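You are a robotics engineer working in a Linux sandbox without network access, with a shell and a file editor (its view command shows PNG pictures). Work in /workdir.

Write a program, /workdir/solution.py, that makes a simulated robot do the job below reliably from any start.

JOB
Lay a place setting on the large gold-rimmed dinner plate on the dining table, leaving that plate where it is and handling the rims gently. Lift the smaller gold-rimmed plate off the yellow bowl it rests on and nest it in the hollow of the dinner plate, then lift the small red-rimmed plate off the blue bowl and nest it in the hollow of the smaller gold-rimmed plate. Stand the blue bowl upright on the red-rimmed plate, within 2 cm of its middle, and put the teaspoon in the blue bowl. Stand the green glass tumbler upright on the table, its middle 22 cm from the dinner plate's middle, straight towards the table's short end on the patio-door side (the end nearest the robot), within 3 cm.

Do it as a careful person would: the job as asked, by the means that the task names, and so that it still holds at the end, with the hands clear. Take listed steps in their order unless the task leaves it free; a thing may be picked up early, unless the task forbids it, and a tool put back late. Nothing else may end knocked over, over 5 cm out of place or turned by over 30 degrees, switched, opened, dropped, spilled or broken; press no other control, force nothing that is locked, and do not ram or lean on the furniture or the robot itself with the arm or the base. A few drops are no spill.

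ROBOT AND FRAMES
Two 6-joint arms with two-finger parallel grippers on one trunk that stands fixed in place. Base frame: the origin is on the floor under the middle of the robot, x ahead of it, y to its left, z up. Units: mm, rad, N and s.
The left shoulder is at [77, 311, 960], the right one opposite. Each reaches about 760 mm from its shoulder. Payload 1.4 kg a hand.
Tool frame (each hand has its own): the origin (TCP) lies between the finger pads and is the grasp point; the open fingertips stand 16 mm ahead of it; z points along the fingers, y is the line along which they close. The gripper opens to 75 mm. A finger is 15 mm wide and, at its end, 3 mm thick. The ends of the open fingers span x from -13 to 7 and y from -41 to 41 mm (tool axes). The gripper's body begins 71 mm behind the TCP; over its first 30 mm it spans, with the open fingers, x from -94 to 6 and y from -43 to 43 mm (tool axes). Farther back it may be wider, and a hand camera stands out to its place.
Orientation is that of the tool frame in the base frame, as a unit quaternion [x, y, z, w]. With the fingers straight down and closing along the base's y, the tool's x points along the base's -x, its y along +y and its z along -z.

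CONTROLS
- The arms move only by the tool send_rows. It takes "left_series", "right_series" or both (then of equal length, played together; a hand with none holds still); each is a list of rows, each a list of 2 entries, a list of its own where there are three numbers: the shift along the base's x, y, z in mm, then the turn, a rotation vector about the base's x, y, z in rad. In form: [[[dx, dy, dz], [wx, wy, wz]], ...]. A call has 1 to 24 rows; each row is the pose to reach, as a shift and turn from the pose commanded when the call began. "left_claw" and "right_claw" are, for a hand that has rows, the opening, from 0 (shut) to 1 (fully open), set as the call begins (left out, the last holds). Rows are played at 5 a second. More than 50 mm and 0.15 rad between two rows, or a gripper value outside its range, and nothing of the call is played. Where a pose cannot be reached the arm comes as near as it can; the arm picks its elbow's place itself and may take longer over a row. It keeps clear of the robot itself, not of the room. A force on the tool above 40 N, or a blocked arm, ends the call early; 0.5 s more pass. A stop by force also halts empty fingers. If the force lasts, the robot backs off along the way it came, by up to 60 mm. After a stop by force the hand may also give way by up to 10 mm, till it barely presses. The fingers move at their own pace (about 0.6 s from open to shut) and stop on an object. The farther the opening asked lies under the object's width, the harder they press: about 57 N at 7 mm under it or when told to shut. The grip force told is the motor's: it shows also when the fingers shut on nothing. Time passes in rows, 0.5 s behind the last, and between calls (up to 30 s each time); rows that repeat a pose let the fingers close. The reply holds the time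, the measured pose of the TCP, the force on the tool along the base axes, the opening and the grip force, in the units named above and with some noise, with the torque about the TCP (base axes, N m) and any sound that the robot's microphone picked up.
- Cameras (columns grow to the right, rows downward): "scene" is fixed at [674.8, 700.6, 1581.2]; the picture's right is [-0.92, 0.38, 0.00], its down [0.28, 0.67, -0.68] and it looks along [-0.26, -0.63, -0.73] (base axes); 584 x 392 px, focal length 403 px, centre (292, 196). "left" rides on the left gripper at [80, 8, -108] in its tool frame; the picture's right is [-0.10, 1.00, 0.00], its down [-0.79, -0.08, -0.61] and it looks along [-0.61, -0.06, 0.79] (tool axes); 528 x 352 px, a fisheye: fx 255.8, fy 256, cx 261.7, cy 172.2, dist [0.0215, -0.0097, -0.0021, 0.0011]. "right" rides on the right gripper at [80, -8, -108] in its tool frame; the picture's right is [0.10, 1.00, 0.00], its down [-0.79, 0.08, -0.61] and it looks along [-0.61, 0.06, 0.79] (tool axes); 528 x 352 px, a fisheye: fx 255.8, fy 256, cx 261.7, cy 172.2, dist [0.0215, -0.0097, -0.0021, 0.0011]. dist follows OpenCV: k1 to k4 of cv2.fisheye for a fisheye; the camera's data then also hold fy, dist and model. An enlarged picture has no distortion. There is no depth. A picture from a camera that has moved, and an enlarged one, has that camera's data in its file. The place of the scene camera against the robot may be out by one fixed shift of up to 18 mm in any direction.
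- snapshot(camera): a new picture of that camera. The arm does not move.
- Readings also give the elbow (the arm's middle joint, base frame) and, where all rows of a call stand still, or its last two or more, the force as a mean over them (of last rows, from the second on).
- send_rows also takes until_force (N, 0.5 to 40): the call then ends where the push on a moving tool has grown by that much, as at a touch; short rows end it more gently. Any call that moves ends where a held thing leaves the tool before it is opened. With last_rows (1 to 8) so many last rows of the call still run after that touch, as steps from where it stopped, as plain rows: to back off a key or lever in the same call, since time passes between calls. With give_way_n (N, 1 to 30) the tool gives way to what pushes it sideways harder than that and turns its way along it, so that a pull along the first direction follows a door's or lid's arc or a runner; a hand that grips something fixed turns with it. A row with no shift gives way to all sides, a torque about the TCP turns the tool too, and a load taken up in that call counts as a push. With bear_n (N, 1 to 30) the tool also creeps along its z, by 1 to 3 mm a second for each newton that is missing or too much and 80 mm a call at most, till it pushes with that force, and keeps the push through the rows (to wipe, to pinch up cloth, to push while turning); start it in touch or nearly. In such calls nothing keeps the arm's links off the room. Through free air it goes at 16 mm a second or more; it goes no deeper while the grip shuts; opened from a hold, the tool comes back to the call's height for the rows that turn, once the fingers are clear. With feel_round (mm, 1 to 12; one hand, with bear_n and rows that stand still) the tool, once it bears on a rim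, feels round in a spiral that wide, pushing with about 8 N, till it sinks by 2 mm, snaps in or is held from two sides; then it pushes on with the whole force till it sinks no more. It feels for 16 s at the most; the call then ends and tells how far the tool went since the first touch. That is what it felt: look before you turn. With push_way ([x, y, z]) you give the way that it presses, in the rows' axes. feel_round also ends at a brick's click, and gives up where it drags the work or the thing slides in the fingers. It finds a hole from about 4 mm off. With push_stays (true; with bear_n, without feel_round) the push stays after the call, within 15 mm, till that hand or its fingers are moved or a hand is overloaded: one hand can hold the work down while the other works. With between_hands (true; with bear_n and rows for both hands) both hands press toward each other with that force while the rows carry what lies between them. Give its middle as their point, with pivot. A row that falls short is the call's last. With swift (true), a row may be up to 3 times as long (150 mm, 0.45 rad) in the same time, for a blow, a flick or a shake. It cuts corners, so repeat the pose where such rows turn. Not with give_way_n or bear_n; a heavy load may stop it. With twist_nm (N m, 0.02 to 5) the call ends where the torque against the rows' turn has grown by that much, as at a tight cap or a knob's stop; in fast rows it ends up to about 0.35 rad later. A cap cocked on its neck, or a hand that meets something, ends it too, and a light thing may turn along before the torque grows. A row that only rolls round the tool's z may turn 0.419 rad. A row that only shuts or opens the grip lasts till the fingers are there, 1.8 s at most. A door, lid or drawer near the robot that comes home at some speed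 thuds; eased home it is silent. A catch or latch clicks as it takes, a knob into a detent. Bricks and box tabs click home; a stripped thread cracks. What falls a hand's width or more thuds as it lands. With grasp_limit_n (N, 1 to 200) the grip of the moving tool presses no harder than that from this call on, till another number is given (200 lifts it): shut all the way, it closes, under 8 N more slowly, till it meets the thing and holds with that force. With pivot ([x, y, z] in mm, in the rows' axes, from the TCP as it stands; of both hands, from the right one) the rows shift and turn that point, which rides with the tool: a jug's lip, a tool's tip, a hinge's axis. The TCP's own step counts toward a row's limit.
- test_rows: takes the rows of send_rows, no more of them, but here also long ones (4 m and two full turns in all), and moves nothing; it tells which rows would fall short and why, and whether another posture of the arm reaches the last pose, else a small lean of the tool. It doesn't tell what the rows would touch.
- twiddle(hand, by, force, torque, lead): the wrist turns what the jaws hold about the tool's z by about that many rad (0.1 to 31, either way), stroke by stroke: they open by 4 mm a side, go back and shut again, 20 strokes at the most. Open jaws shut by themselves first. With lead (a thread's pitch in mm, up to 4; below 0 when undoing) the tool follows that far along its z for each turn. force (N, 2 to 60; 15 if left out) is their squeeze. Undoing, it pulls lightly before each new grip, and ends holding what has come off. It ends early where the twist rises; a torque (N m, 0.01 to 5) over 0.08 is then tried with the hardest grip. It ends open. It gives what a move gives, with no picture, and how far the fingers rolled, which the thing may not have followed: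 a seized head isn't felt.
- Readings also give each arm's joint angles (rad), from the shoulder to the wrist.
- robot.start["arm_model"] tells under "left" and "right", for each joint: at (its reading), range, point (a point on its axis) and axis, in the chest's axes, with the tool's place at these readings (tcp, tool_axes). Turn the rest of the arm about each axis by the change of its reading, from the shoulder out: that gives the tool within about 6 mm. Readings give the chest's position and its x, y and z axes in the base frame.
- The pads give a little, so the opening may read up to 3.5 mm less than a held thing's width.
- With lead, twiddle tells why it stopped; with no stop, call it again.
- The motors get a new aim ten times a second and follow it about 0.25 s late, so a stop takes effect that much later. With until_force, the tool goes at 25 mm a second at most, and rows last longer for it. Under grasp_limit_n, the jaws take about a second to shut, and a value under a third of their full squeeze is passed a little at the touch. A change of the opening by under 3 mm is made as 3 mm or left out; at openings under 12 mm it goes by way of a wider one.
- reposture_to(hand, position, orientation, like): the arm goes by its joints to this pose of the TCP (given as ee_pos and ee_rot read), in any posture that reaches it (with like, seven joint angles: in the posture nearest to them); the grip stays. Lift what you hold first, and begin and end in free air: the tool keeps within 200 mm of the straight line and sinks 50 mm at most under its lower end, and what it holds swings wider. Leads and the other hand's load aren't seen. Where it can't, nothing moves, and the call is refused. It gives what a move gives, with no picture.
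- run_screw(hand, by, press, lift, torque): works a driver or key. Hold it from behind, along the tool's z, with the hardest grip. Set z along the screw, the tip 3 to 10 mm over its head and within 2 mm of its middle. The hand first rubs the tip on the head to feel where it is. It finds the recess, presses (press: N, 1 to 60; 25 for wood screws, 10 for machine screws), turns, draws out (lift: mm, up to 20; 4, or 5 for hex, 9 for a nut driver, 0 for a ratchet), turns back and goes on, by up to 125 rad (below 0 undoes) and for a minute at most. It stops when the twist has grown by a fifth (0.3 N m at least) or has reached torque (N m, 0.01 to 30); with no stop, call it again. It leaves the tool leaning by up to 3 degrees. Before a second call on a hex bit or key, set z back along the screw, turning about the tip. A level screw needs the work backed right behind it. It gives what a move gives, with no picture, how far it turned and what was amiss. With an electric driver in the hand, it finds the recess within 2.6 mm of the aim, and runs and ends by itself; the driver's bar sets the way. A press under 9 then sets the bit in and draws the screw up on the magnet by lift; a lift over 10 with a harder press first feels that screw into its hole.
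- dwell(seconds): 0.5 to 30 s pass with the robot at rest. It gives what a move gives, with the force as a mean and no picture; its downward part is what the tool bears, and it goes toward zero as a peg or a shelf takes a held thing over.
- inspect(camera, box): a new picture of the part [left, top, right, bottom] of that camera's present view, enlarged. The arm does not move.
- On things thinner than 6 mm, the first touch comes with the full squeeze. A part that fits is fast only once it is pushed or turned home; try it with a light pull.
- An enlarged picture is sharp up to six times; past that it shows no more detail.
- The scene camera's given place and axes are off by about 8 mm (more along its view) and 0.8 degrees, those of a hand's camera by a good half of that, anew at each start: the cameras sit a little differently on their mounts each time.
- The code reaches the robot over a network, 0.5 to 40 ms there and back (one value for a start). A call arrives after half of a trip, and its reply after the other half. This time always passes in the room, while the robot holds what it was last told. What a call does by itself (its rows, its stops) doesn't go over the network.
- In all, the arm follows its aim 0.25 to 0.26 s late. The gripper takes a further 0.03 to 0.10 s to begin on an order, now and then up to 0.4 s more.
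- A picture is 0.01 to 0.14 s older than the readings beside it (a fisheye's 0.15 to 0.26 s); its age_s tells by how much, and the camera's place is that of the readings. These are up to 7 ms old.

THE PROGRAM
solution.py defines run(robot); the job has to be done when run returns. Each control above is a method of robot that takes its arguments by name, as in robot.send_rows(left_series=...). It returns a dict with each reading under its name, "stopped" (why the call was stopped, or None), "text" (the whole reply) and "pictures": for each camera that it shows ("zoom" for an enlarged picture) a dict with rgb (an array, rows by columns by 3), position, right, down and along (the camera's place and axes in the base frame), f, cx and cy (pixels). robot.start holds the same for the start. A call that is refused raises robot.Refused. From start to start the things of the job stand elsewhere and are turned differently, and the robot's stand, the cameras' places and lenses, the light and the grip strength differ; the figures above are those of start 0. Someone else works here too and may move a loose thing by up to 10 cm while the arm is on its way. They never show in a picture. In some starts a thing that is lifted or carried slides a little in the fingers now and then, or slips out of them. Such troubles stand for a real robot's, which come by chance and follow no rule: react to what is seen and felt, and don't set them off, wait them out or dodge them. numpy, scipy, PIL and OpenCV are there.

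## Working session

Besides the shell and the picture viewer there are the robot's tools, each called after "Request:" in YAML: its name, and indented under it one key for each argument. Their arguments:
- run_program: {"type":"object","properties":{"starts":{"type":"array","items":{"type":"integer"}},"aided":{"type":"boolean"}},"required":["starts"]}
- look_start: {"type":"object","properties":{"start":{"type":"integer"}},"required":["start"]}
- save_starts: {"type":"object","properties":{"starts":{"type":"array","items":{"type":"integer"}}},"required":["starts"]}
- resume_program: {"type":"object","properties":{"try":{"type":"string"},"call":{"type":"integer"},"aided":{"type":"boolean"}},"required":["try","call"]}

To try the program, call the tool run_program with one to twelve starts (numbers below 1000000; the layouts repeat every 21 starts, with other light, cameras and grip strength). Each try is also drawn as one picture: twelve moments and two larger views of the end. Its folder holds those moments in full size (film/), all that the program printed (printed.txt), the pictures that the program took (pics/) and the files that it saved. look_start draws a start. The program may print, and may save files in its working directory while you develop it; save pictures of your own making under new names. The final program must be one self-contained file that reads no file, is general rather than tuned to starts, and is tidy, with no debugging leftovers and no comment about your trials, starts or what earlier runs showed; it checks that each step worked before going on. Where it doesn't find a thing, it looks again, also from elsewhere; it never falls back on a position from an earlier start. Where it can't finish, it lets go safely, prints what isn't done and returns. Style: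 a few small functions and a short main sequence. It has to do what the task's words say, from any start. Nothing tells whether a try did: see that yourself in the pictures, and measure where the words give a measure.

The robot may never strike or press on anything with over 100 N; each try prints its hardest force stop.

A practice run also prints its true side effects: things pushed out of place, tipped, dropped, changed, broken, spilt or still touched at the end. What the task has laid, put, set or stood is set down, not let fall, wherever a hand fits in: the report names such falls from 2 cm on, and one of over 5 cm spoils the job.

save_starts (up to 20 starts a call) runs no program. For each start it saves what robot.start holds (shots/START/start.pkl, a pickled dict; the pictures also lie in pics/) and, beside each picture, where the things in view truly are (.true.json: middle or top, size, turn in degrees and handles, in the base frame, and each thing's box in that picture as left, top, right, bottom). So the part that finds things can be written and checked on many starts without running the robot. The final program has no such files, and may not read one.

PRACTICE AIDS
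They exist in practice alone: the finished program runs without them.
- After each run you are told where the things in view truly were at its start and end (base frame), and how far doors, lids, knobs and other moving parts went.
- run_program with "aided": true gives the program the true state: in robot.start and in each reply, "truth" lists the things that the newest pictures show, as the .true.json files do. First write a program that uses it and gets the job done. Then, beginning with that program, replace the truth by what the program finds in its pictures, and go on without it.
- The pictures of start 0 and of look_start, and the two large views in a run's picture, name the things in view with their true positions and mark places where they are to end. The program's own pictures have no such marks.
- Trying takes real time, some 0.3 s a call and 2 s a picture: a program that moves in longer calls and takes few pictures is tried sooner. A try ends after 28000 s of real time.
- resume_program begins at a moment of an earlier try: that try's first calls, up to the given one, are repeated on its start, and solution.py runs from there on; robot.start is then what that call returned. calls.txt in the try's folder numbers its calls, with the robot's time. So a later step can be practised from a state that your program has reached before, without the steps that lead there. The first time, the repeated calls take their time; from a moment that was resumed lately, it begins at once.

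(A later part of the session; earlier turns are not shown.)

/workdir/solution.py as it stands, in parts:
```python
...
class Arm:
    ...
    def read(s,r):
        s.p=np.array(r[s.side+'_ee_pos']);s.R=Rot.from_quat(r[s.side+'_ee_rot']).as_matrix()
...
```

View /workdir/dev/a.png

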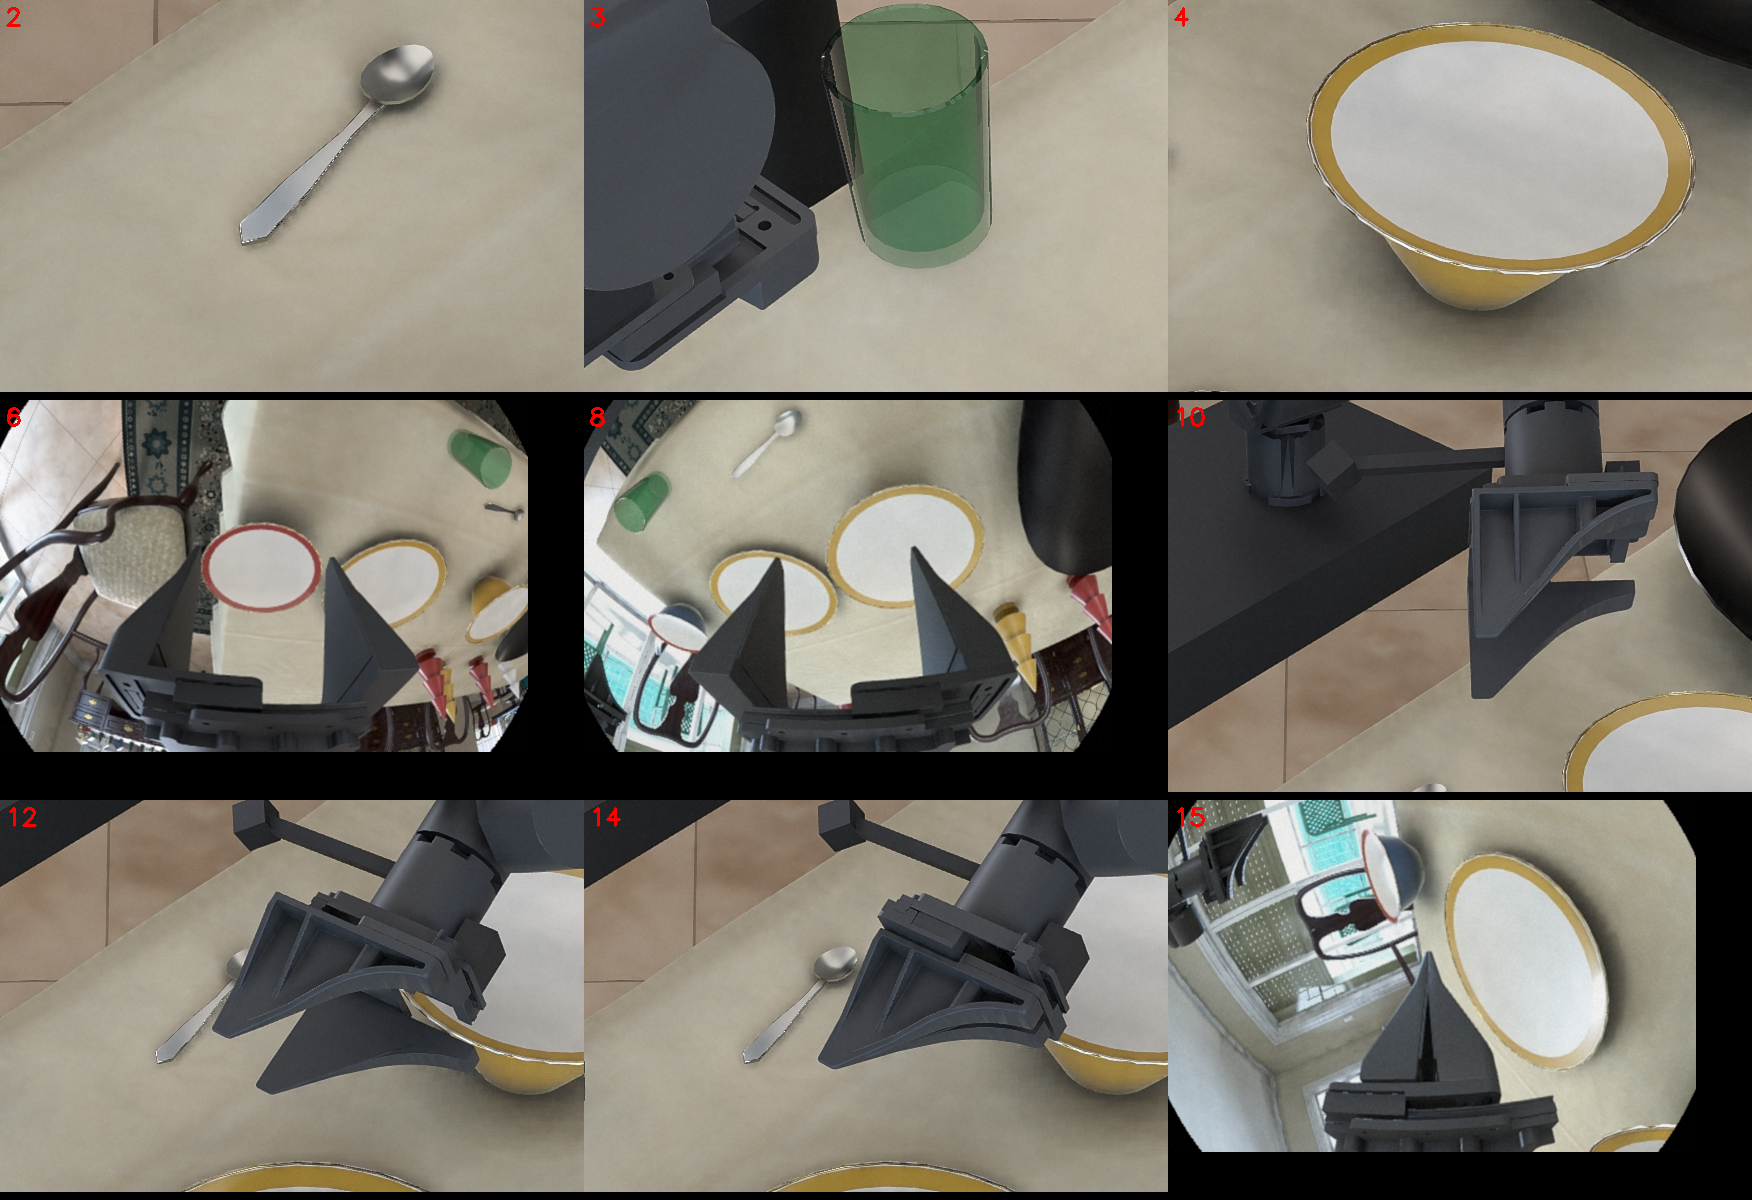

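View /workdir/dev/b.png

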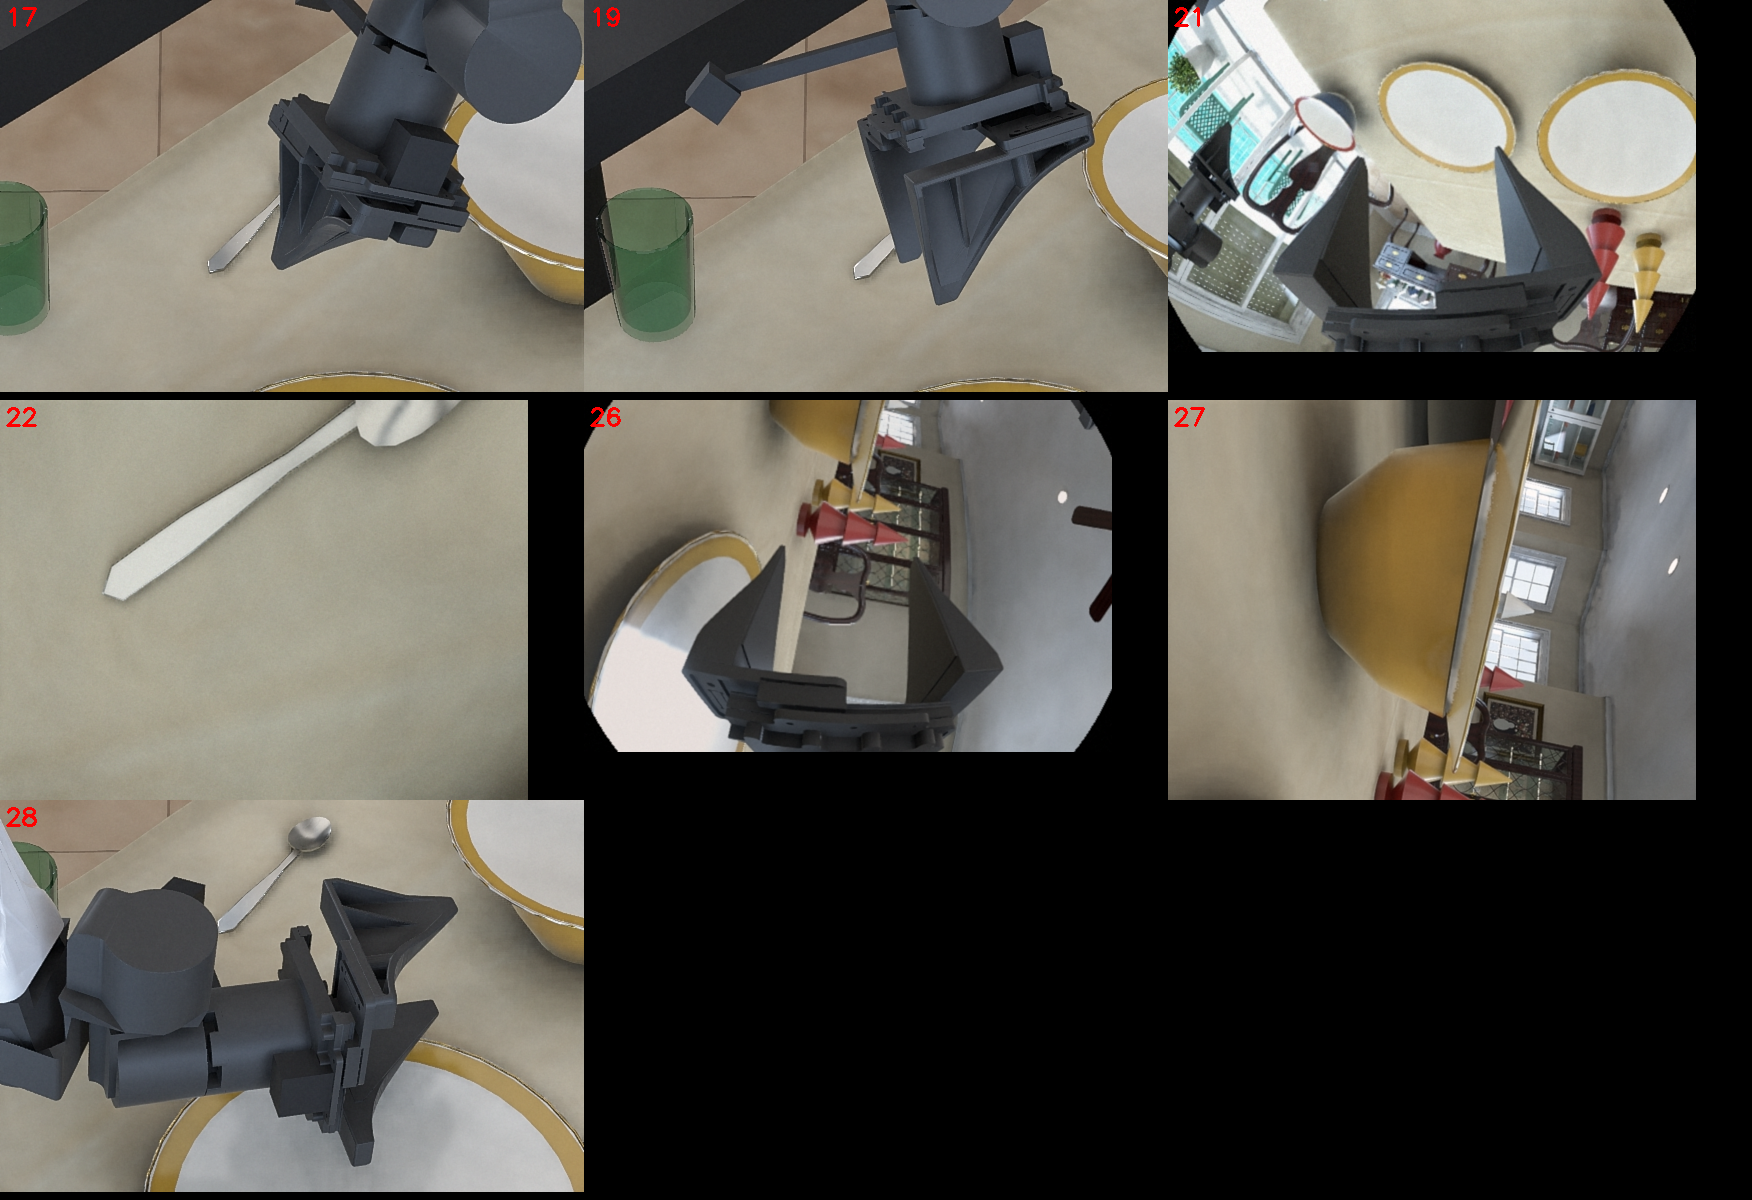

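```bash
cd /workdir; cat > dev/vis.py <<'E'
import cv2
import numpy as np
from scipy.optimize import least_squares
from scipy.spatial.transform import Rotation
UP = np.array([0.0, 0.0, 1.0])

def unit(v):
    v = np.asarray(v, float)
    return v / np.maximum(np.linalg.norm(v, axis=-1, keepdims=True), 1e-12)

def turn(vector):
    return cv2.Rodrigues(np.asarray(vector, float))[0]

def turn_between(a, b):
    axis = np.cross(a, b)
    return turn(unit(axis) * np.arctan2(np.linalg.norm(axis), np.dot(a, b)))

def angle_between(a, b):
    return np.degrees(np.arccos(np.clip(unit(a) @ unit(b), -1, 1)))

def circle(centre, normal, radius, count):
    a = np.linspace(0, 2 * np.pi, count, endpoint=False)
    return centre + radius * np.column_stack([np.cos(a), np.sin(a), 0 * a]) @ turn_between(UP, normal).T

class View:
    def __init__(self, picture):
        self.rgb = picture["rgb"].astype(np.float32)
        self.origin = np.array(picture["position"], float)
        self.axes = Rotation.from_matrix([picture["right"], picture["down"], picture["along"]]).as_matrix()
        self.focal = np.array([picture["f"], picture.get("fy", picture["f"])])
        self.middle = np.array([picture["cx"], picture["cy"]]) - OFFS
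        self.angles = np.linspace(0, 1.5, 1500)
        if picture.get("model") == "fisheye":
            self.radii = self.angles * np.polyval([*picture["dist"][::-1], 1], self.angles ** 2)
        else:
            self.radii = np.tan(self.angles)

    def pixels(self, points):
        v = (points - self.origin) @ self.axes.T
        angle = np.arctan2(np.linalg.norm(v[..., :2], axis=-1), v[..., 2])
        return unit(v[..., :2]) * np.interp(angle, self.angles, self.radii)[..., None] * self.focal + self.middle

    def rays(self, pixels):
        v = (pixels - self.middle) / self.focal
        angle = np.interp(np.linalg.norm(v, axis=-1), self.radii, self.angles)[..., None]
        return np.concatenate([unit(v) * np.sin(angle), np.cos(angle)], -1) @ self.axes
OFFS=0.5
def sample(image, pixels):
    flat = pixels.reshape(-1, pixels.shape[-2], 2).astype(np.float32)
    values = cv2.remap(image, flat, None, cv2.INTER_LINEAR, borderMode=cv2.BORDER_CONSTANT, borderValue=[np.nan] * 3)
    return values.reshape(pixels.shape[:-1] + image.shape[2:])

GOLD=np.array([.5,.5,-1],np.float32); RED=np.array([1,-.8,-.2],np.float32)

def tint(view, colour):
    return (view.rgb @ colour) / (view.rgb.max(2) + 20)

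def circles_on_rays(rays, radius):
    """The two circles of this radius whose outline lies on the rays."""
    frame = turn_between(UP, unit(rays.mean(0)))
    v = rays @ frame
    if v[:, 2].min() < 0.2:
        return []
    (x, y), (a, b), angle = cv2.fitEllipseDirect((1000 * v[:, :2] / v[:, 2:]).astype(np.float32))
    if not min(a, b) > 1:
        return []
    to_unit = np.diag([2000 / a, 2000 / b, 1]) @ turn(-np.radians(angle) * UP) @ [[1, 0, -x / 1000], [0, 1, -y / 1000], [0, 0, 1]]
    (l3, l2, l1), e = np.linalg.eigh(to_unit.T @ np.diag([1, 1, -1]) @ to_unit)
    e3, e1 = frame @ e[:, 0] * np.sign(e[2, 0]), frame @ e[:, 2]
    g, h = np.sqrt((l1 - l2) / (l1 - l3)), np.sqrt((l2 - l3) / (l1 - l3))
    return [(radius / np.sqrt(-l1 * l3) * (s * g * l3 * e1 + h * l1 * e3), -(s * g * e1 + h * e3)) for s in (1, -1)]

def ring_guesses(view, strength, radius):
    smooth = cv2.GaussianBlur(strength, (0, 0), 1.0)
    edges = cv2.Canny(np.clip(128 + 200 * smooth, 0, 255).astype(np.uint8), 20, 45, L2gradient=True)
    for chain in cv2.findContours(edges, cv2.RETR_LIST, cv2.CHAIN_APPROX_NONE)[0]:
        rays = view.rays(chain[:, 0].astype(float))
        length = len(rays)
        while length > 70:
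            for first in range(0, len(rays) - length + 1, length // 2):
                for centre, normal in circles_on_rays(rays[first:first + length], radius):
                    if normal[2] > 0.6:
                        yield view.origin + centre, normal
            length //= 2

def ring_edges(view, image, centre, normal, radius, reach, count=120):
    spots = view.pixels(circle(centre, normal, radius, count))
    out = unit((np.roll(spots, -1, 0) - np.roll(spots, 1, 0)) @ [[0, 1], [-1, 0]])
    steps = np.arange(-reach - 2, reach + 2.1, 0.5)
    line = sample(image, spots[:, None] + steps[:, None] * out[:, None])
    rise = np.nan_to_num(line[:, 6:] - line[:, :-6] + line[:, 4:-2] - line[:, 2:-4])
    best = rise[:, 1:-1].argmax(1) + 1
    before, peak, after = (rise[np.arange(count), best + k] for k in (-1, 0, 1))
    offset = steps[best + 3] + 0.25 * np.clip((after - before) / np.maximum(2 * peak - before - after, 1e-6), -1, 1)
    peak = peak * (peak >= before) * (peak >= after)
    return spots + offset[:, None] * out, out, offset, peak

def fit_ring(view, strength, linear, centre, normal, radius):
    for reach, image in ((6, strength), (3, strength), (2, strength), (2, linear)):
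        spots, out, offset, peak = ring_edges(view, image, centre, normal, radius, reach)
        if image is strength:
            good = peak > max(0.08, 0.4 * np.percentile(peak, 80))
        if good.sum() < 20:
            return None
        def misfit(x):
            ring = circle(x[:3], unit([x[3], x[4], 1]), radius, len(spots))
            return ((view.pixels(ring) - spots) * out).sum(1)[good]
        fit = least_squares(misfit, [*centre, *normal[:2] / normal[2]], loss="cauchy", f_scale=reach / 5, x_scale=[1, 1, 1, 0.01, 0.01], max_nfev=12)
        centre, normal = fit.x[:3], unit([*fit.x[3:], 1])
    return centre, normal, np.sum(np.abs(fit.fun) < 0.8) / len(spots), np.median(np.abs(fit.fun))

def find_ring(view, colour, radius, plausible):
    strength = tint(view, colour)
    linear = view.rgb @ colour
    def support(ring):
        _, _, offset, peak = ring_edges(view, strength, *ring, radius, 2, 40)
        return np.minimum(peak, 0.3).mean()
    guesses = sorted((g for g in ring_guesses(view, strength, radius) if plausible(*g)), key=support, reverse=True)
    fits = [fit_ring(view, strength, linear, *g, radius) for g in guesses[:5]]
    return max((f for f in fits if f and plausible(*f[:2])), key=lambda f: f[2], default=None)
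E
cat > dev/t1.py <<'E'
import sys; sys.path.insert(0,'dev')
from vis import *
import pickle,json,time
np.set_printoptions(precision=1,suppress=True,linewidth=200)
def truth(i):
    T={}
    for c in('scene','left','right'):
        for t in json.load(open(f'shots/{i}/pics/000_{c}.true.json'))['things']: T[t['name']]=t
    return T
P=[('gold rimmed dinner plate',GOLD,130),('gold rimmed dessert plate',GOLD,100),('holiday side plate',RED,85)]
res=[]
for i in range(40):
    s=pickle.load(open(f'shots/{i}/start.pkl','rb'));T=truth(i)
    v=View(s['pictures']['scene']); t0=time.time(); o=''; rr=[]
    for n,col,R in P:
        c=np.array(T[n]['centre']); c[2]=T[n]['foot_top_z'][1]-3
        f=find_ring(v,col,R*.86,lambda cc,nn:abs(cc[2]-c[2])<80)
        o+=' | '+('None' if f is None else '%-20s %.1f %.2f %.2f'%(f[0]-c,angle_between(f[1],UP),f[2],f[3]))
        rr.append((f,c))
    res.append((v.origin,rr))
    if i<22: print(i,o,'%.1fs'%(time.time()-t0))
pickle.dump(res,open('dev/t1.pkl','wb'))
E
python3 dev/t1.py
```

```text
0  | [0.5 8.8 9.7]        0.0 1.00 0.05 | [3.9 5.7 9.6]        0.1 1.00 0.07 | [-1.2  9.4  8.1]     0.9 0.82 0.06 0.3s
1  | [-0.2 11.5  1.6]     0.1 1.00 0.05 | [-2.5  7.2  1.1]     0.2 1.00 0.05 | [ 1.7 13.5  0.9]     0.6 0.92 0.10 0.3s
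2  | [ 6.2 11.3 23.1]     0.5 1.00 0.06 | [10.   5.9 27.5]     0.2 1.00 0.06 | [ 6.4 13.6 24.6]     0.2 1.00 0.05 0.3s
3  | [ 8.3 34.3 20.7]     0.4 0.85 0.06 | [ 9.6 30.  21.1]     0.4 1.00 0.07 | [ 0.1 24.9 12.6]     1.4 0.67 0.08 0.3s
4  | [-135.3  257.4  -68.5] 0.6 1.00 0.07 | [-7.6 17.9 15.5]     0.6 1.00 0.07 | [-22.   22.   19.7]  0.6 0.84 0.06 0.3s
5  | [-46.2  93.8 -68. ]  0.7 1.00 0.08 | [ 3.7  1.1 21.6]     0.7 1.00 0.08 | [11.5  3.3 18.8]     1.0 0.63 0.07 0.4s
6  | [-2.8  3.7 12.2]     0.4 1.00 0.05 | [-4.9  0.3 11.5]     0.3 1.00 0.06 | [-3.3  1.7  9. ]     0.6 0.75 0.06 0.3s
7  | [-127.7  167.5  -77. ] 0.7 1.00 0.05 | [-15.5  -8.5  12.8]  0.7 1.00 0.05 | [-25.7 -10.4  11.3]  0.3 0.71 0.06 0.3s
8  | [-8.6  1.3 15.5]     0.3 1.00 0.06 | [-9.9 -3.5 17.6]     0.3 1.00 0.06 | [-4.8  4.  17.4]     0.5 1.00 0.06 0.3s
9  | [ 6.4  1.2 -0.6]     0.6 1.00 0.05 | [ 230.1 -240.2   61.4] 0.6 1.00 0.05 | [ 5.4  4.6 -1.5]     0.6 1.00 0.08 0.3s
10  | [14.6 10.6 -0.9]     0.3 0.88 0.05 | [10.1  7.8  1. ]     0.3 1.00 0.07 | [18.1 11.  -4. ]     1.0 0.99 0.08 0.3s
11  | [21.2 19.1 31.8]     0.9 1.00 0.07 | [22.5 13.8 37.8]     1.0 0.82 0.05 | [21.8 20.7 29.8]     0.6 0.84 0.05 0.3s
12  | [14.  -6.  27.9]     0.3 1.00 0.06 | [13.5 -8.6 28.4]     0.4 1.00 0.06 | [14.6 -2.6 29.1]     0.5 1.00 0.05 0.3s
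13  | [-33.2  -4.6   5.4]  1.2 1.00 0.06 | [-30.4 -10.4   8.1]  1.1 1.00 0.05 | [-31.3  -1.3   7.3]  1.3 1.00 0.06 0.3s
14  | [-238.8  357.   -60.7] 0.1 1.00 0.05 | [28.4  7.4 23. ]     0.1 1.00 0.05 | [25.8 13.9 22.6]     0.4 1.00 0.05 0.3s
15  | [ 5.  -3.5 26.7]     0.4 1.00 0.04 | [ 6.6 -7.6 29.1]     0.3 1.00 0.06 | [ 6.4 -1.7 23.1]     46.7 0.69 0.05 0.3s
16  | [ 1.2 -6.8 22.5]     0.1 0.88 0.08 | [  1.  -10.2  21.6]  0.3 1.00 0.06 | [ -0.7 -12.9  16.8]  1.2 0.69 0.08 0.3s
17  | [ -3.5 -18.7  33.4]  0.3 0.91 0.05 | [ -4.7 -19.8  32.1]  0.3 0.98 0.06 | [ -2.8 -14.9  32.4]  0.5 0.95 0.06 0.3s
18  | [ -0.  -12.7  13.9]  0.4 1.00 0.06 | [ -0.9 -17.1  16.1]  0.5 0.98 0.07 | [ 2.7 -9.2 17.9]     0.8 1.00 0.05 0.3s
19  | [ 6.5  4.5 24.2]     0.1 0.84 0.06 | [ 4.7  0.  22.3]     0.1 1.00 0.04 | [ 5.  -7.  15.9]     0.6 0.68 0.06 0.4s
20  | [12.  18.6  3.1]     0.5 1.00 0.04 | [11.7 13.9  3.8]     0.4 1.00 0.05 | [10.9 13.3 -2.3]     1.4 0.68 0.08 0.4s
21  | [12.7 -0.3 25. ]     0.3 1.00 0.06 | [14.1 -4.5 25.6]     0.3 1.00 0.05 | [10.  -6.5 18.4]     0.9 0.74 0.06 0.3s
```

```bash
cd /workdir; python3 - <<'E'
import re
s=open('dev/vis.py').read()
s=s.replace("""            good = peak > max(0.08, 0.4 * np.percentile(peak, 80))
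""","""            ring = circle(centre, normal, radius, len(spots))
            band = circle(centre + 0.05 * radius * normal, normal, 1.1 * radius, len(spots))
            wide = ((view.pixels(band) - view.pixels(ring)) * out).sum(1) > 1.2
            good = wide & (peak > max(0.08, 0.4 * np.percentile(peak, 80)))
""").replace("""                for centre, normal in circles_on_rays(rays[first:first + length], radius):
""","""                for centre, normal in sorted(circles_on_rays(rays[first:first + length], radius),key=lambda c:-c[1][2])[:1]:
""")
open('dev/vis.py','w').write(s)
E
sed -i 's/R\*.86/R*.88/; s/<80/<55/; s/if i<22/if i<0/' dev/t1.py; python3 dev/t1.py; cat > dev/t2.py <<'E'
import sys; sys.path.insert(0,'dev')
from vis import *
import pickle
np.set_printoptions(precision=3,suppress=True,linewidth=200)
res=[r for r in pickle.load(open('dev/t1.pkl','rb')) if all(f is not None and np.linalg.norm(f[0]-c)<70 for f,c in r[1])]
print(len(res))
def resid(x):
    out=[]
    for o,rr in res:
        A=np.array([o+(f[0]-o)*x[k] for k,(f,c) in enumerate(rr)]); B=np.array([c+[0,0,x[3+k]] for k,(f,c) in enumerate(rr)])
        n=unit(rr[0][0][1]+rr[1][0][1])
        R=Rotation.align_vectors(np.vstack([B-B.mean(0),600*UP]),np.vstack([A-A.mean(0),600*n]))[0]
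        out+=list((R.apply(A-A.mean(0))-(B-B.mean(0))).ravel())+list((A.mean(0)-B.mean(0))/20)
    return np.array(out)
f=least_squares(resid,[1,1,1,0,0,0],loss='soft_l1')
print(f.x[:3]*.88,f.x[3:]-3,f.fun.reshape(len(res),-1).std(0),f.fun.reshape(len(res),-1).mean(0))
print(np.sqrt(np.diag(np.linalg.inv(f.jac.T@f.jac)))*.6)
E
python3 dev/t2.py
```

```text
38
[0.87  0.872 0.866] [3.586 3.953 7.496] [0.921 1.007 1.609 0.444 0.913 0.426 0.488 1.62  1.626 0.674 0.533 0.42 ] [-0.392  0.381  0.149  0.192 -0.164  0.019  0.201 -0.217 -0.167  0.036  0.001 -0.005]
[0.    0.    0.    2.173 2.169 2.168]
```

```bash
cd /workdir; cat > dev/t3.py <<'E'
import sys; sys.path.insert(0,'dev')
from vis import *
import pickle
np.set_printoptions(precision=2,suppress=True,linewidth=200)
L=pickle.load(open('runs/004_start2/log.pkl','rb'))
v=View(L[4]['pictures']['zoom'])
f=find_ring(v,GOLD,88,lambda c,n:abs(c[2]-864)<50); print(f)
c,n=f[:2]
# outer band edge
lin=-(v.rgb@GOLD)
x=np.array([97.,3])
for it in range(4):
    spots,out,off,peak=ring_edges(v,lin,c+n*x[1],n,x[0],5,360)
    g=least_squares(lambda x:((v.pixels(circle(c+n*x[1],n,x[0],360))-spots)*out).sum(1),x,loss='cauchy'); x=g.x
print(x,g.fun[::6].round(1))
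im=cv2.resize(L[4]['pictures']['zoom']['rgb'][:,:,::-1],None,fx=2.5,fy=2.5,interpolation=cv2.INTER_CUBIC)
for p in v.pixels(circle(c+n*x[1],n,100,100)): cv2.circle(im,tuple(((p+.5)*2.5).astype(int)),1,(0,0,255),-1)
cv2.imwrite('dev/a.png',im[20:720,300:1400])
s=pickle.load(open('shots/2/start.pkl','rb'))
print(find_ring(View(s['pictures']['scene']),GOLD,88,lambda c,n:abs(c[2]-864)<50))
P=[(GOLD,130,[582,-58,787]),(GOLD,100,[530,220,864]),(RED,85,[530,-309,839])]
for i,r in enumerate(L):
    for k in('left','right'):
        if k in r['pictures']:
            v=View(r['pictures'][k])
            for col,R,c in P:
                d=np.linalg.norm(c-v.origin)
                f=find_ring(v,col,R*.88,lambda cc,nn:np.linalg.norm(cc-c)<.2*d)
                if f: print(i,k,R,f[0]-c,'dist ratio %.3f'%(np.linalg.norm(f[0]-v.origin)/d),np.degrees(f[1][:2]),'%.2f %.2f'%f[2:])
E
python3 dev/t3.py
```

```text
(array([530.33, 245.54, 873.23]), array([ 0.  , -0.01,  1.  ]), np.float64(1.0), np.float64(0.1013759166166752))
[98.61  3.74] [ 0.   0.5  0.9  0.7  1.2  1.7 -2.7  1.8  1.7 -2.8 -2.   2.2 -1.6 -2.5 -1.2 -1.8 -1.1 -1.7 -1.  -1.2 -1.1 -1.1 -1.  -0.6 -0.2  0.2  2.   0.2  2.1  1.7  1.5  1.8  1.7  0.   1.4  1.3  0.7  0.9  0.7
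  0.1  0.2  0.2 -0.3 -0.1 -0.3 -0.6 -0.5 -0.3 -0.7 -0.3 -0.7 -1.4 -0.5 -0.4 -0.8 -0.3 -0.2 -0.2 -0.1  0.3]
(array([531.89, 242.29, 876.65]), array([ 0., -0.,  1.]), np.float64(1.0), np.float64(0.05771847574531006))
6 right 130 [28.55 -6.71  2.87] dist ratio 1.023 [-1.06 -1.11] 0.62 0.06
6 right 100 [45.5  -0.44  8.7 ] dist ratio 1.023 [-0.74 -0.11] 0.53 0.05
6 right 85 [ 8.7  -8.19  0.66] dist ratio 1.014 [-1.12 -0.25] 1.00 0.08
8 left 130 [ 4.7  -1.36 -9.78] dist ratio 1.018 [ 1.36 -0.98] 0.82 0.07
8 left 100 [ 2.65 -0.54 -2.7 ] dist ratio 1.012 [ 1.31 -0.92] 0.90 0.09
8 left 85 [ 19.6  -44.21 -28.11] dist ratio 1.086 [ 0.39 -2.31] 0.52 0.09
15 left 130 [  4.37   2.95 -10.36] dist ratio 1.025 [ 3.08 -0.59] 0.85 0.09
15 left 85 [ 11.44  -3.6  -10.67] dist ratio 1.022 [ 3.1  -1.23] 0.57 0.09
21 left 130 [  2.23   8.67 -12.94] dist ratio 1.012 [ 2.42 -0.69] 0.95 0.08
21 left 100 [-2.48  9.18 -5.12] dist ratio 1.012 [ 2.48 -0.85] 0.90 0.06
21 left 85 [ 12.22   0.05 -15.97] dist ratio 1.020 [ 2.55 -1.24] 0.67 0.07
26 right 130 [-25.89  -4.53  14.34] dist ratio 0.875 [3.92 0.38] 0.22 0.12
```

View /workdir/dev/a.png

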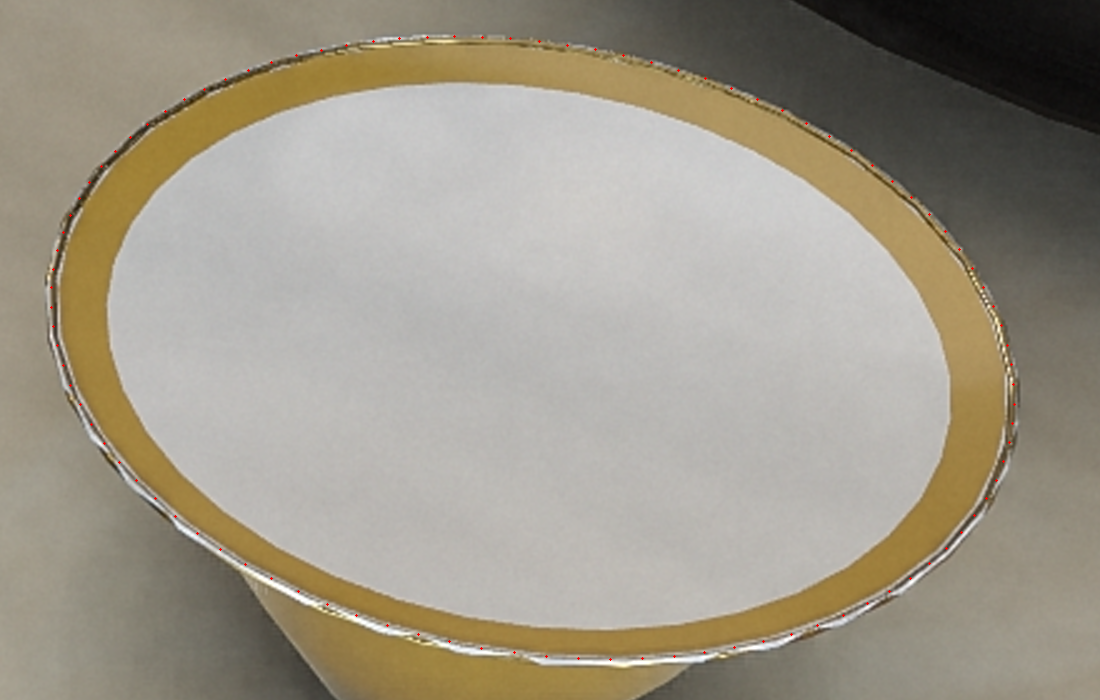

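```bash
cd /workdir; cat > dev/t4.py <<'E'
import sys; sys.path.insert(0,'dev')
from vis import *
import pickle
rows=[]
for side in('left','right'):
    ims=[]
    for i in (2,7,12):
        s=pickle.load(open(f'shots/{i}/start.pkl','rb'))
        v=View(s['pictures'][side]); p=np.array(s[side+'_ee_pos']);R=Rotation.from_quat(s[side+'_ee_rot']).as_matrix()
        print(side,((v.origin-p)@R).round(1),(v.axes@R).round(3).ravel(),v.focal,v.middle)
        im=cv2.resize((255*(v.rgb[:,:,::-1]/255)**.7).astype(np.uint8),None,fx=2,fy=2,interpolation=cv2.INTER_CUBIC)
        for y in(-1,1):
            for q in([7,37.5,16],[7,41,16],[7,37.5,0],[7,37.5,-20],[7,37.5,-40],[7,37.5,-60],[-8,37.5,16]):
                u=v.pixels(p+R@(np.array(q)*[1,y,1])); cv2.circle(im,tuple(((u+.5)*2).astype(int)),2,(0,0,255),-1)
        ims.append(im[260:640,230:820])
    rows.append(np.hstack(ims))
cv2.imwrite('dev/a.png',np.vstack(rows))
E
python3 dev/t4.py
```

```text
left [  79.4    8.4 -107.6] [-0.098  0.995 -0.    -0.786 -0.077 -0.613 -0.61  -0.06   0.79 ] [255.8 256. ] [261.2 171.7]
left [  80.5    7.6 -108. ] [-0.097  0.995 -0.001 -0.787 -0.077 -0.612 -0.609 -0.059  0.791] [255.8 256. ] [261.2 171.7]
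left [  80.2    7.5 -107.8] [-0.099  0.995  0.001 -0.787 -0.077 -0.611 -0.608 -0.061  0.791] [255.8 256. ] [261.2 171.7]
right [  80.4   -8.1 -107.2] [ 0.098  0.995  0.001 -0.786  0.079 -0.613 -0.61   0.059  0.79 ] [255.8 256. ] [261.2 171.7]
right [  79.5   -7.5 -107.3] [ 0.098  0.995  0.001 -0.787  0.078 -0.612 -0.609  0.059  0.791] [255.8 256. ] [261.2 171.7]
right [  79.2   -7.2 -107.9] [ 0.097  0.995  0.002 -0.788  0.078 -0.61  -0.608  0.058  0.792] [255.8 256. ] [261.2 171.7]
```

View /workdir/dev/a.png

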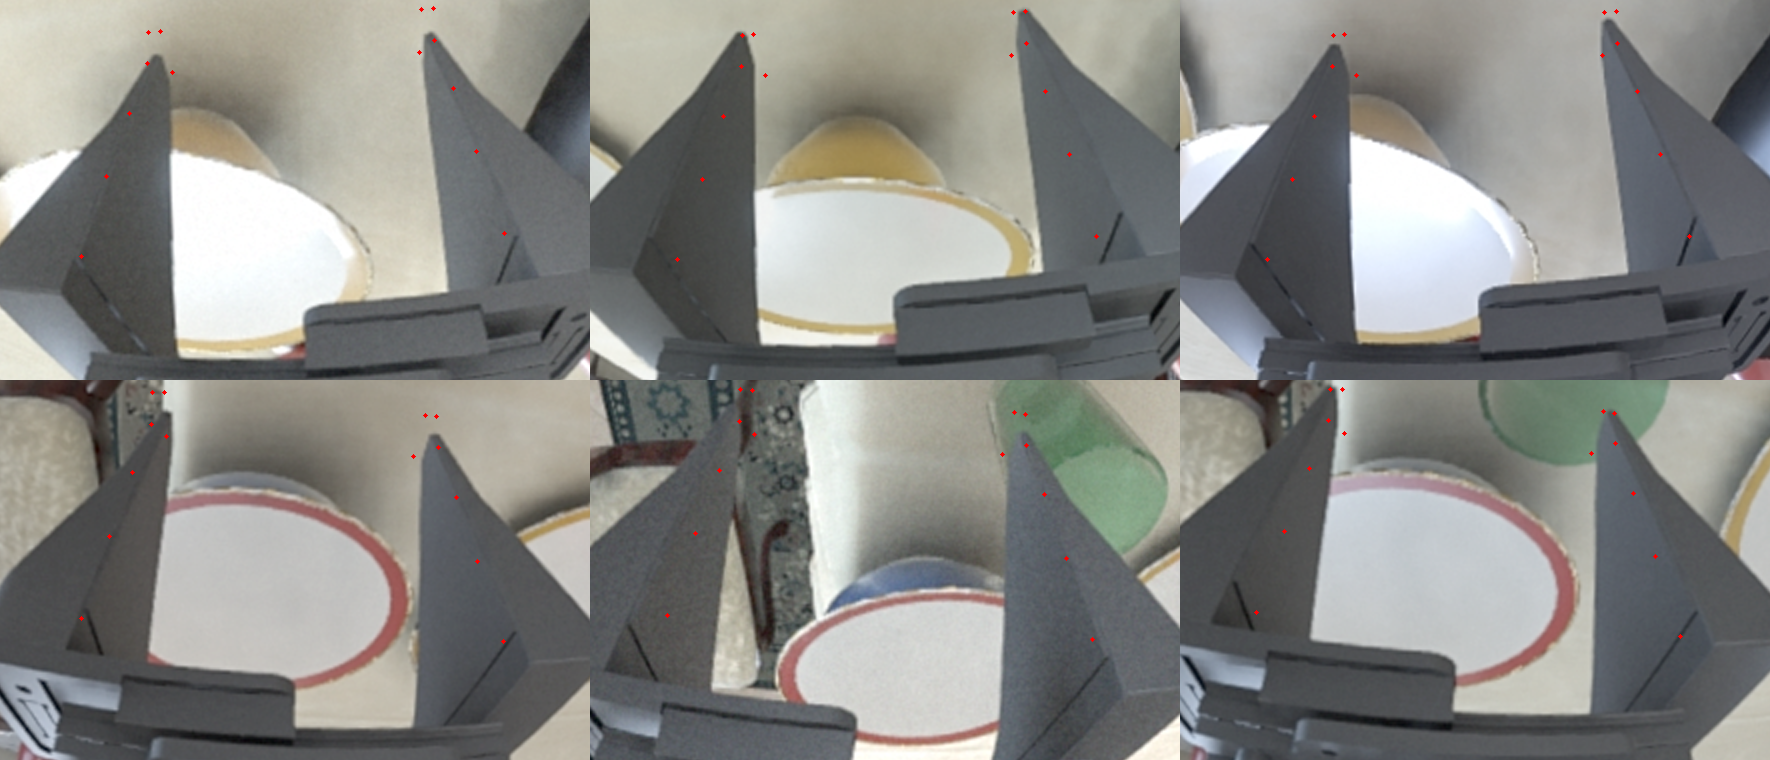

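```bash
cd /workdir; cat > dev/t5.py <<'E'
import sys; sys.path.insert(0,'dev')
from vis import *
import pickle
np.set_printoptions(precision=2,suppress=True,linewidth=200)
D=[]
for side in('left','right'):
    vs=[]
    for i in range(40):
        s=pickle.load(open(f'shots/{i}/start.pkl','rb'))
        v=View(s['pictures'][side]); p=np.array(s[side+'_ee_pos']);R=Rotation.from_quat(s[side+'_ee_rot']).as_matrix()
        v.origin=(v.origin-p)@R; v.axes=v.axes@R; v.g=v.rgb.mean(2); v.w=s[side+'_gripper_width']; v.rgb=None; vs.append(v)
    print(np.mean([v.origin for v in vs],0),np.std([v.origin for v in vs],0),np.std([v.axes for v in vs],0).max(),np.std([v.focal for v in vs],0),np.std([v.w for v in vs]))
    D+=vs
ZB=np.array([12,4,-4,-12,-20,-28,-36,-44,-52.]); ZA=np.array([10,2,-6,-14,-22,-30,-38.])
m=np.r_[41.5+(16-ZB)*.30, -5-(16-ZA)*.6, 5.]
def outline(v,m,x):
    yb,xa,xt=m[:9],m[9:16],m[16]
    P=np.vstack([np.c_[0*ZB+6,yb,ZB],np.c_[xa,0*ZA+37.5,ZA],[[xt,39,16]]])
    out=[];pts=[]
    for s in(1,-1):
        u=v.pixels((P*[1,s,1]-v.origin-x[:3])@turn(x[3:])+v.origin)
        t=np.vstack([np.gradient(u[:9],axis=0)*s,-np.gradient(u[9:16],axis=0)*s,[[1,0]]])
        out.append(unit(t@[[0,-1],[1,0]]));pts.append(u)
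    return np.vstack(pts),np.vstack(out)
def edges(image,spots,out,reach):
    steps = np.arange(-reach - 2, reach + 2.1, 0.5)
    line = sample(image, spots[:, None] + steps[:, None] * out[:, None])
    rise = np.nan_to_num(line[:, 6:] - line[:, :-6] + line[:, 4:-2] - line[:, 2:-4])
    best = rise[:, 1:-1].argmax(1) + 1
    before, peak, after = (rise[np.arange(len(spots)), best + k] for k in (-1, 0, 1))
    return steps[best + 3] + 0.25 * np.clip((after - before) / np.maximum(2 * peak - before - after, 1e-6), -1, 1),peak
X=np.zeros((80,6)); sig=np.array([3,3,3,.005,.005,.005])
for it,reach in enumerate((14,10,8,5,4,3,3,3)):
    A=[];b=[];rs=[]
    for k,v in enumerate(D):
        sp,out=outline(v,m,X[k]); off,pk=edges(v.g,sp,out,reach); g=pk>40; tg=sp+off[:,None]*out
        fn=lambda x,m=m:((outline(v,m,x)[0]-tg)*out).sum(1)[g]
        f=least_squares(lambda x:np.r_[fn(x),.3*x/sig],X[k],loss='soft_l1',f_scale=1,x_scale=sig); X[k]=f.x
        v.fn=(tg,out,g); rs.append(np.median(np.abs(fn(f.x))))
    X-=np.r_[X[:,0].mean(),0,X[:,2].mean(),0,X[:,4].mean(),0]
    for k,v in enumerate(D):
        tg,out,g=v.fn; fn=lambda m:((outline(v,m,X[k])[0]-tg)*out).sum(1)[g]
        r=fn(m); J=np.array([(fn(m+.1*e)-r)/.1 for e in np.eye(17)]).T; w=1/np.sqrt(1+(r/(reach/5))**2)
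        A.append(J*w[:,None]);b.append(r*w)
    m=m-np.linalg.lstsq(np.vstack(A),np.concatenate(b),rcond=None)[0]
    print(it,np.median(rs).round(2),np.max(rs).round(2))
print(m); print(X[:40].mean(0),X[40:].mean(0),X.std(0)*[1,1,1,57,57,57]); print(np.linalg.norm(X[:,:3],axis=1).round(1))
E
python3 dev/t5.py
```

```text
[  79.78    7.85 -107.59] [0.74 0.46 0.67] 0.0011807608930165514 [0. 0.] 0.05809475019310795
[  79.74   -7.85 -107.49] [0.47 0.49 0.17] 0.0015708058753518116 [0. 0.] 0.05809475019310795
0 0.94 1.86
1 0.47 1.01
2 0.27 0.67
3 0.21 0.73
4 0.21 0.79
5 0.2 0.7
6 0.19 0.61
7 0.19 0.58
[ 41.41  42.78  44.18  45.79  49.01  52.36  55.73  59.07  62.16  -7.29 -14.65 -20.18 -25.32 -30.54 -36.09 -41.87   5.49]
[-0.32 -0.54  0.35  0.    0.    0.  ] [ 0.32 -1.07 -0.35 -0.01 -0.   -0.01] [5.33 3.3  7.54 0.55 0.39 0.42]
[12.7 16.7  4.1  3.8 17.6 17.1  6.6  5.9  4.   9.5  7.3  2.9  2.4 17.7 18.7  2.3 16.3  2.2  4.7 19.3  3.4 11.4 20.8  6.7  1.6  1.6 21.2  3.6  6.4 10.3 29.5  7.1  5.5  1.6  5.3  3.1 11.6 23.3  7.3
  8.2  6.5  8.2  5.8  6.9  3.3 13.5  7.8  8.8  1.7  4.3  7.7 10.3  3.   6.   3.1  5.6  8.5  9.3  3.   3.2  3.3  4.8  6.2  6.3 10.9  6.1  7.3  2.6 13.4  3.8  3.5  4.3  9.2  9.7  7.6  8.3  6.4  7.1
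  5.5 10.8]
```

```bash
cd /workdir; cat >> dev/t5.py <<'E'
ims=[]
for k in (2,4,7,45,49,52):
    v=D[k]; sp,out=outline(v,m,X[k]); tg,_,g=v.fn
    im=cv2.cvtColor(cv2.resize((255*(v.g/255)**.7).astype(np.uint8),None,fx=2,fy=2,interpolation=cv2.INTER_CUBIC),cv2.COLOR_GRAY2BGR)
    for a,o,gg in zip(sp,out,g): cv2.line(im,tuple(((a+.5)*2).astype(int)),tuple(((a+4*o+.5)*2).astype(int)),(0,255,0) if gg else (0,0,255),1)
    ims.append(im[260:560,230:820]); print(X[k]*[1,1,1,57,57,57],((sp-tg)*out).sum(1).round(1))
cv2.imwrite('dev/a.png',np.vstack([np.hstack(ims[:3]),np.hstack(ims[3:])]))
E
python3 dev/t5.py | tail -12
```

```text
7 0.19 0.58
[ 41.41  42.78  44.18  45.79  49.01  52.36  55.73  59.07  62.16  -7.29 -14.65 -20.18 -25.32 -30.54 -36.09 -41.87   5.49]
[-0.32 -0.54  0.35  0.    0.    0.  ] [ 0.32 -1.07 -0.35 -0.01 -0.   -0.01] [5.33 3.3  7.54 0.55 0.39 0.42]
[12.7 16.7  4.1  3.8 17.6 17.1  6.6  5.9  4.   9.5  7.3  2.9  2.4 17.7 18.7  2.3 16.3  2.2  4.7 19.3  3.4 11.4 20.8  6.7  1.6  1.6 21.2  3.6  6.4 10.3 29.5  7.1  5.5  1.6  5.3  3.1 11.6 23.3  7.3
  8.2  6.5  8.2  5.8  6.9  3.3 13.5  7.8  8.8  1.7  4.3  7.7 10.3  3.   6.   3.1  5.6  8.5  9.3  3.   3.2  3.3  4.8  6.2  6.3 10.9  6.1  7.3  2.6 13.4  3.8  3.5  4.3  9.2  9.7  7.6  8.3  6.4  7.1
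  5.5 10.8]
[ 3.74  0.03  1.65 -0.04  0.67  0.1 ] [ 0.3  0.3  0.1  0.3  0.4  3.2 -2.8 -3.3 -1.2 -0.2 -0.1  0.1 -0.1  0.4  0.6  0.8  0.2 -0.1 -0.2 -0.3 -0.1 -0.1 -0.2  0.   0.1 -0.2  0.  -0.2  0.5 -0.1 -0.8 -0.3 -0.  -0.3]
[ 13.22  -0.06 -11.59  -0.03   0.06   0.16] [ 0.4  0.2  0.1  0.2  0.2  3.3 -3.2 -3.2 -2.4 -0.1 -0.1  0.   0.4  0.3  0.5  0.8 -0.3 -0.  -0.   0.  -0.2 -0.1  0.2  0.2  0.1 -0.2 -0.6 -0.  -0.2  0.1  0.3  0.1 -0.2 -0.5]
[-4.75  0.93  3.43  0.4   0.18  0.04] [ 0.5  0.1 -0.   0.  -0.1 -0.2 -0.4 -3.3  0.7 -0.2 -0.2  0.1  0.3  0.3  0.9 -1.8 -0.  -0.1 -0.2 -0.1 -0.1 -0.2 -0.1  0.1  0.1 -0.4  0.3  0.1 -0.1 -0.4 -0.4 -0.2  0.1  0.1]
[-9.27 -1.63  9.7  -0.7  -0.23  0.28] [-0.1 -0.  -0.3 -0.   0.2 -1.1  0.8  0.5 -0.4 -1.8  1.   0.4  0.2 -0.2 -0.3 -0.4  2.9  2.9 -3.3  1.2  0.5  0.3 -0.  -0.1 -0.4  1.  -3.1 -0.5  0.1  0.4  0.7  1.9 -1.1  0.9]
[ 0.07 -4.1  -1.22 -0.71 -0.02 -0.13] [-0.1 -0.3 -0.2  0.4 -1.7  0.3  0.5 -3.3  0.1 -3.3  0.3 -0.1 -0.  -0.6 -0.2 -0.4  0.2  2.9  0.2  0.1  0.2  0.   0.1 -0.2 -0.1  1.3 -0.8  0.8  0.   0.4  0.6  1.1 -1.1 -3.3]
[-2.89  0.24  0.89 -0.18  0.04 -0.13] [-0.3 -0.2 -0.1 -0.1 -0.2 -0.2  0.   0.  -0.4  0.1  0.3  0.2 -0.1 -0.5 -0.5 -0.3  0.1  0.3  0.4  0.7  1.3 -0.2 -0.1 -0.1 -0.2  1.3 -0.1 -0.2  0.2  0.4  0.5  0.8 -2.8  0. ]
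```

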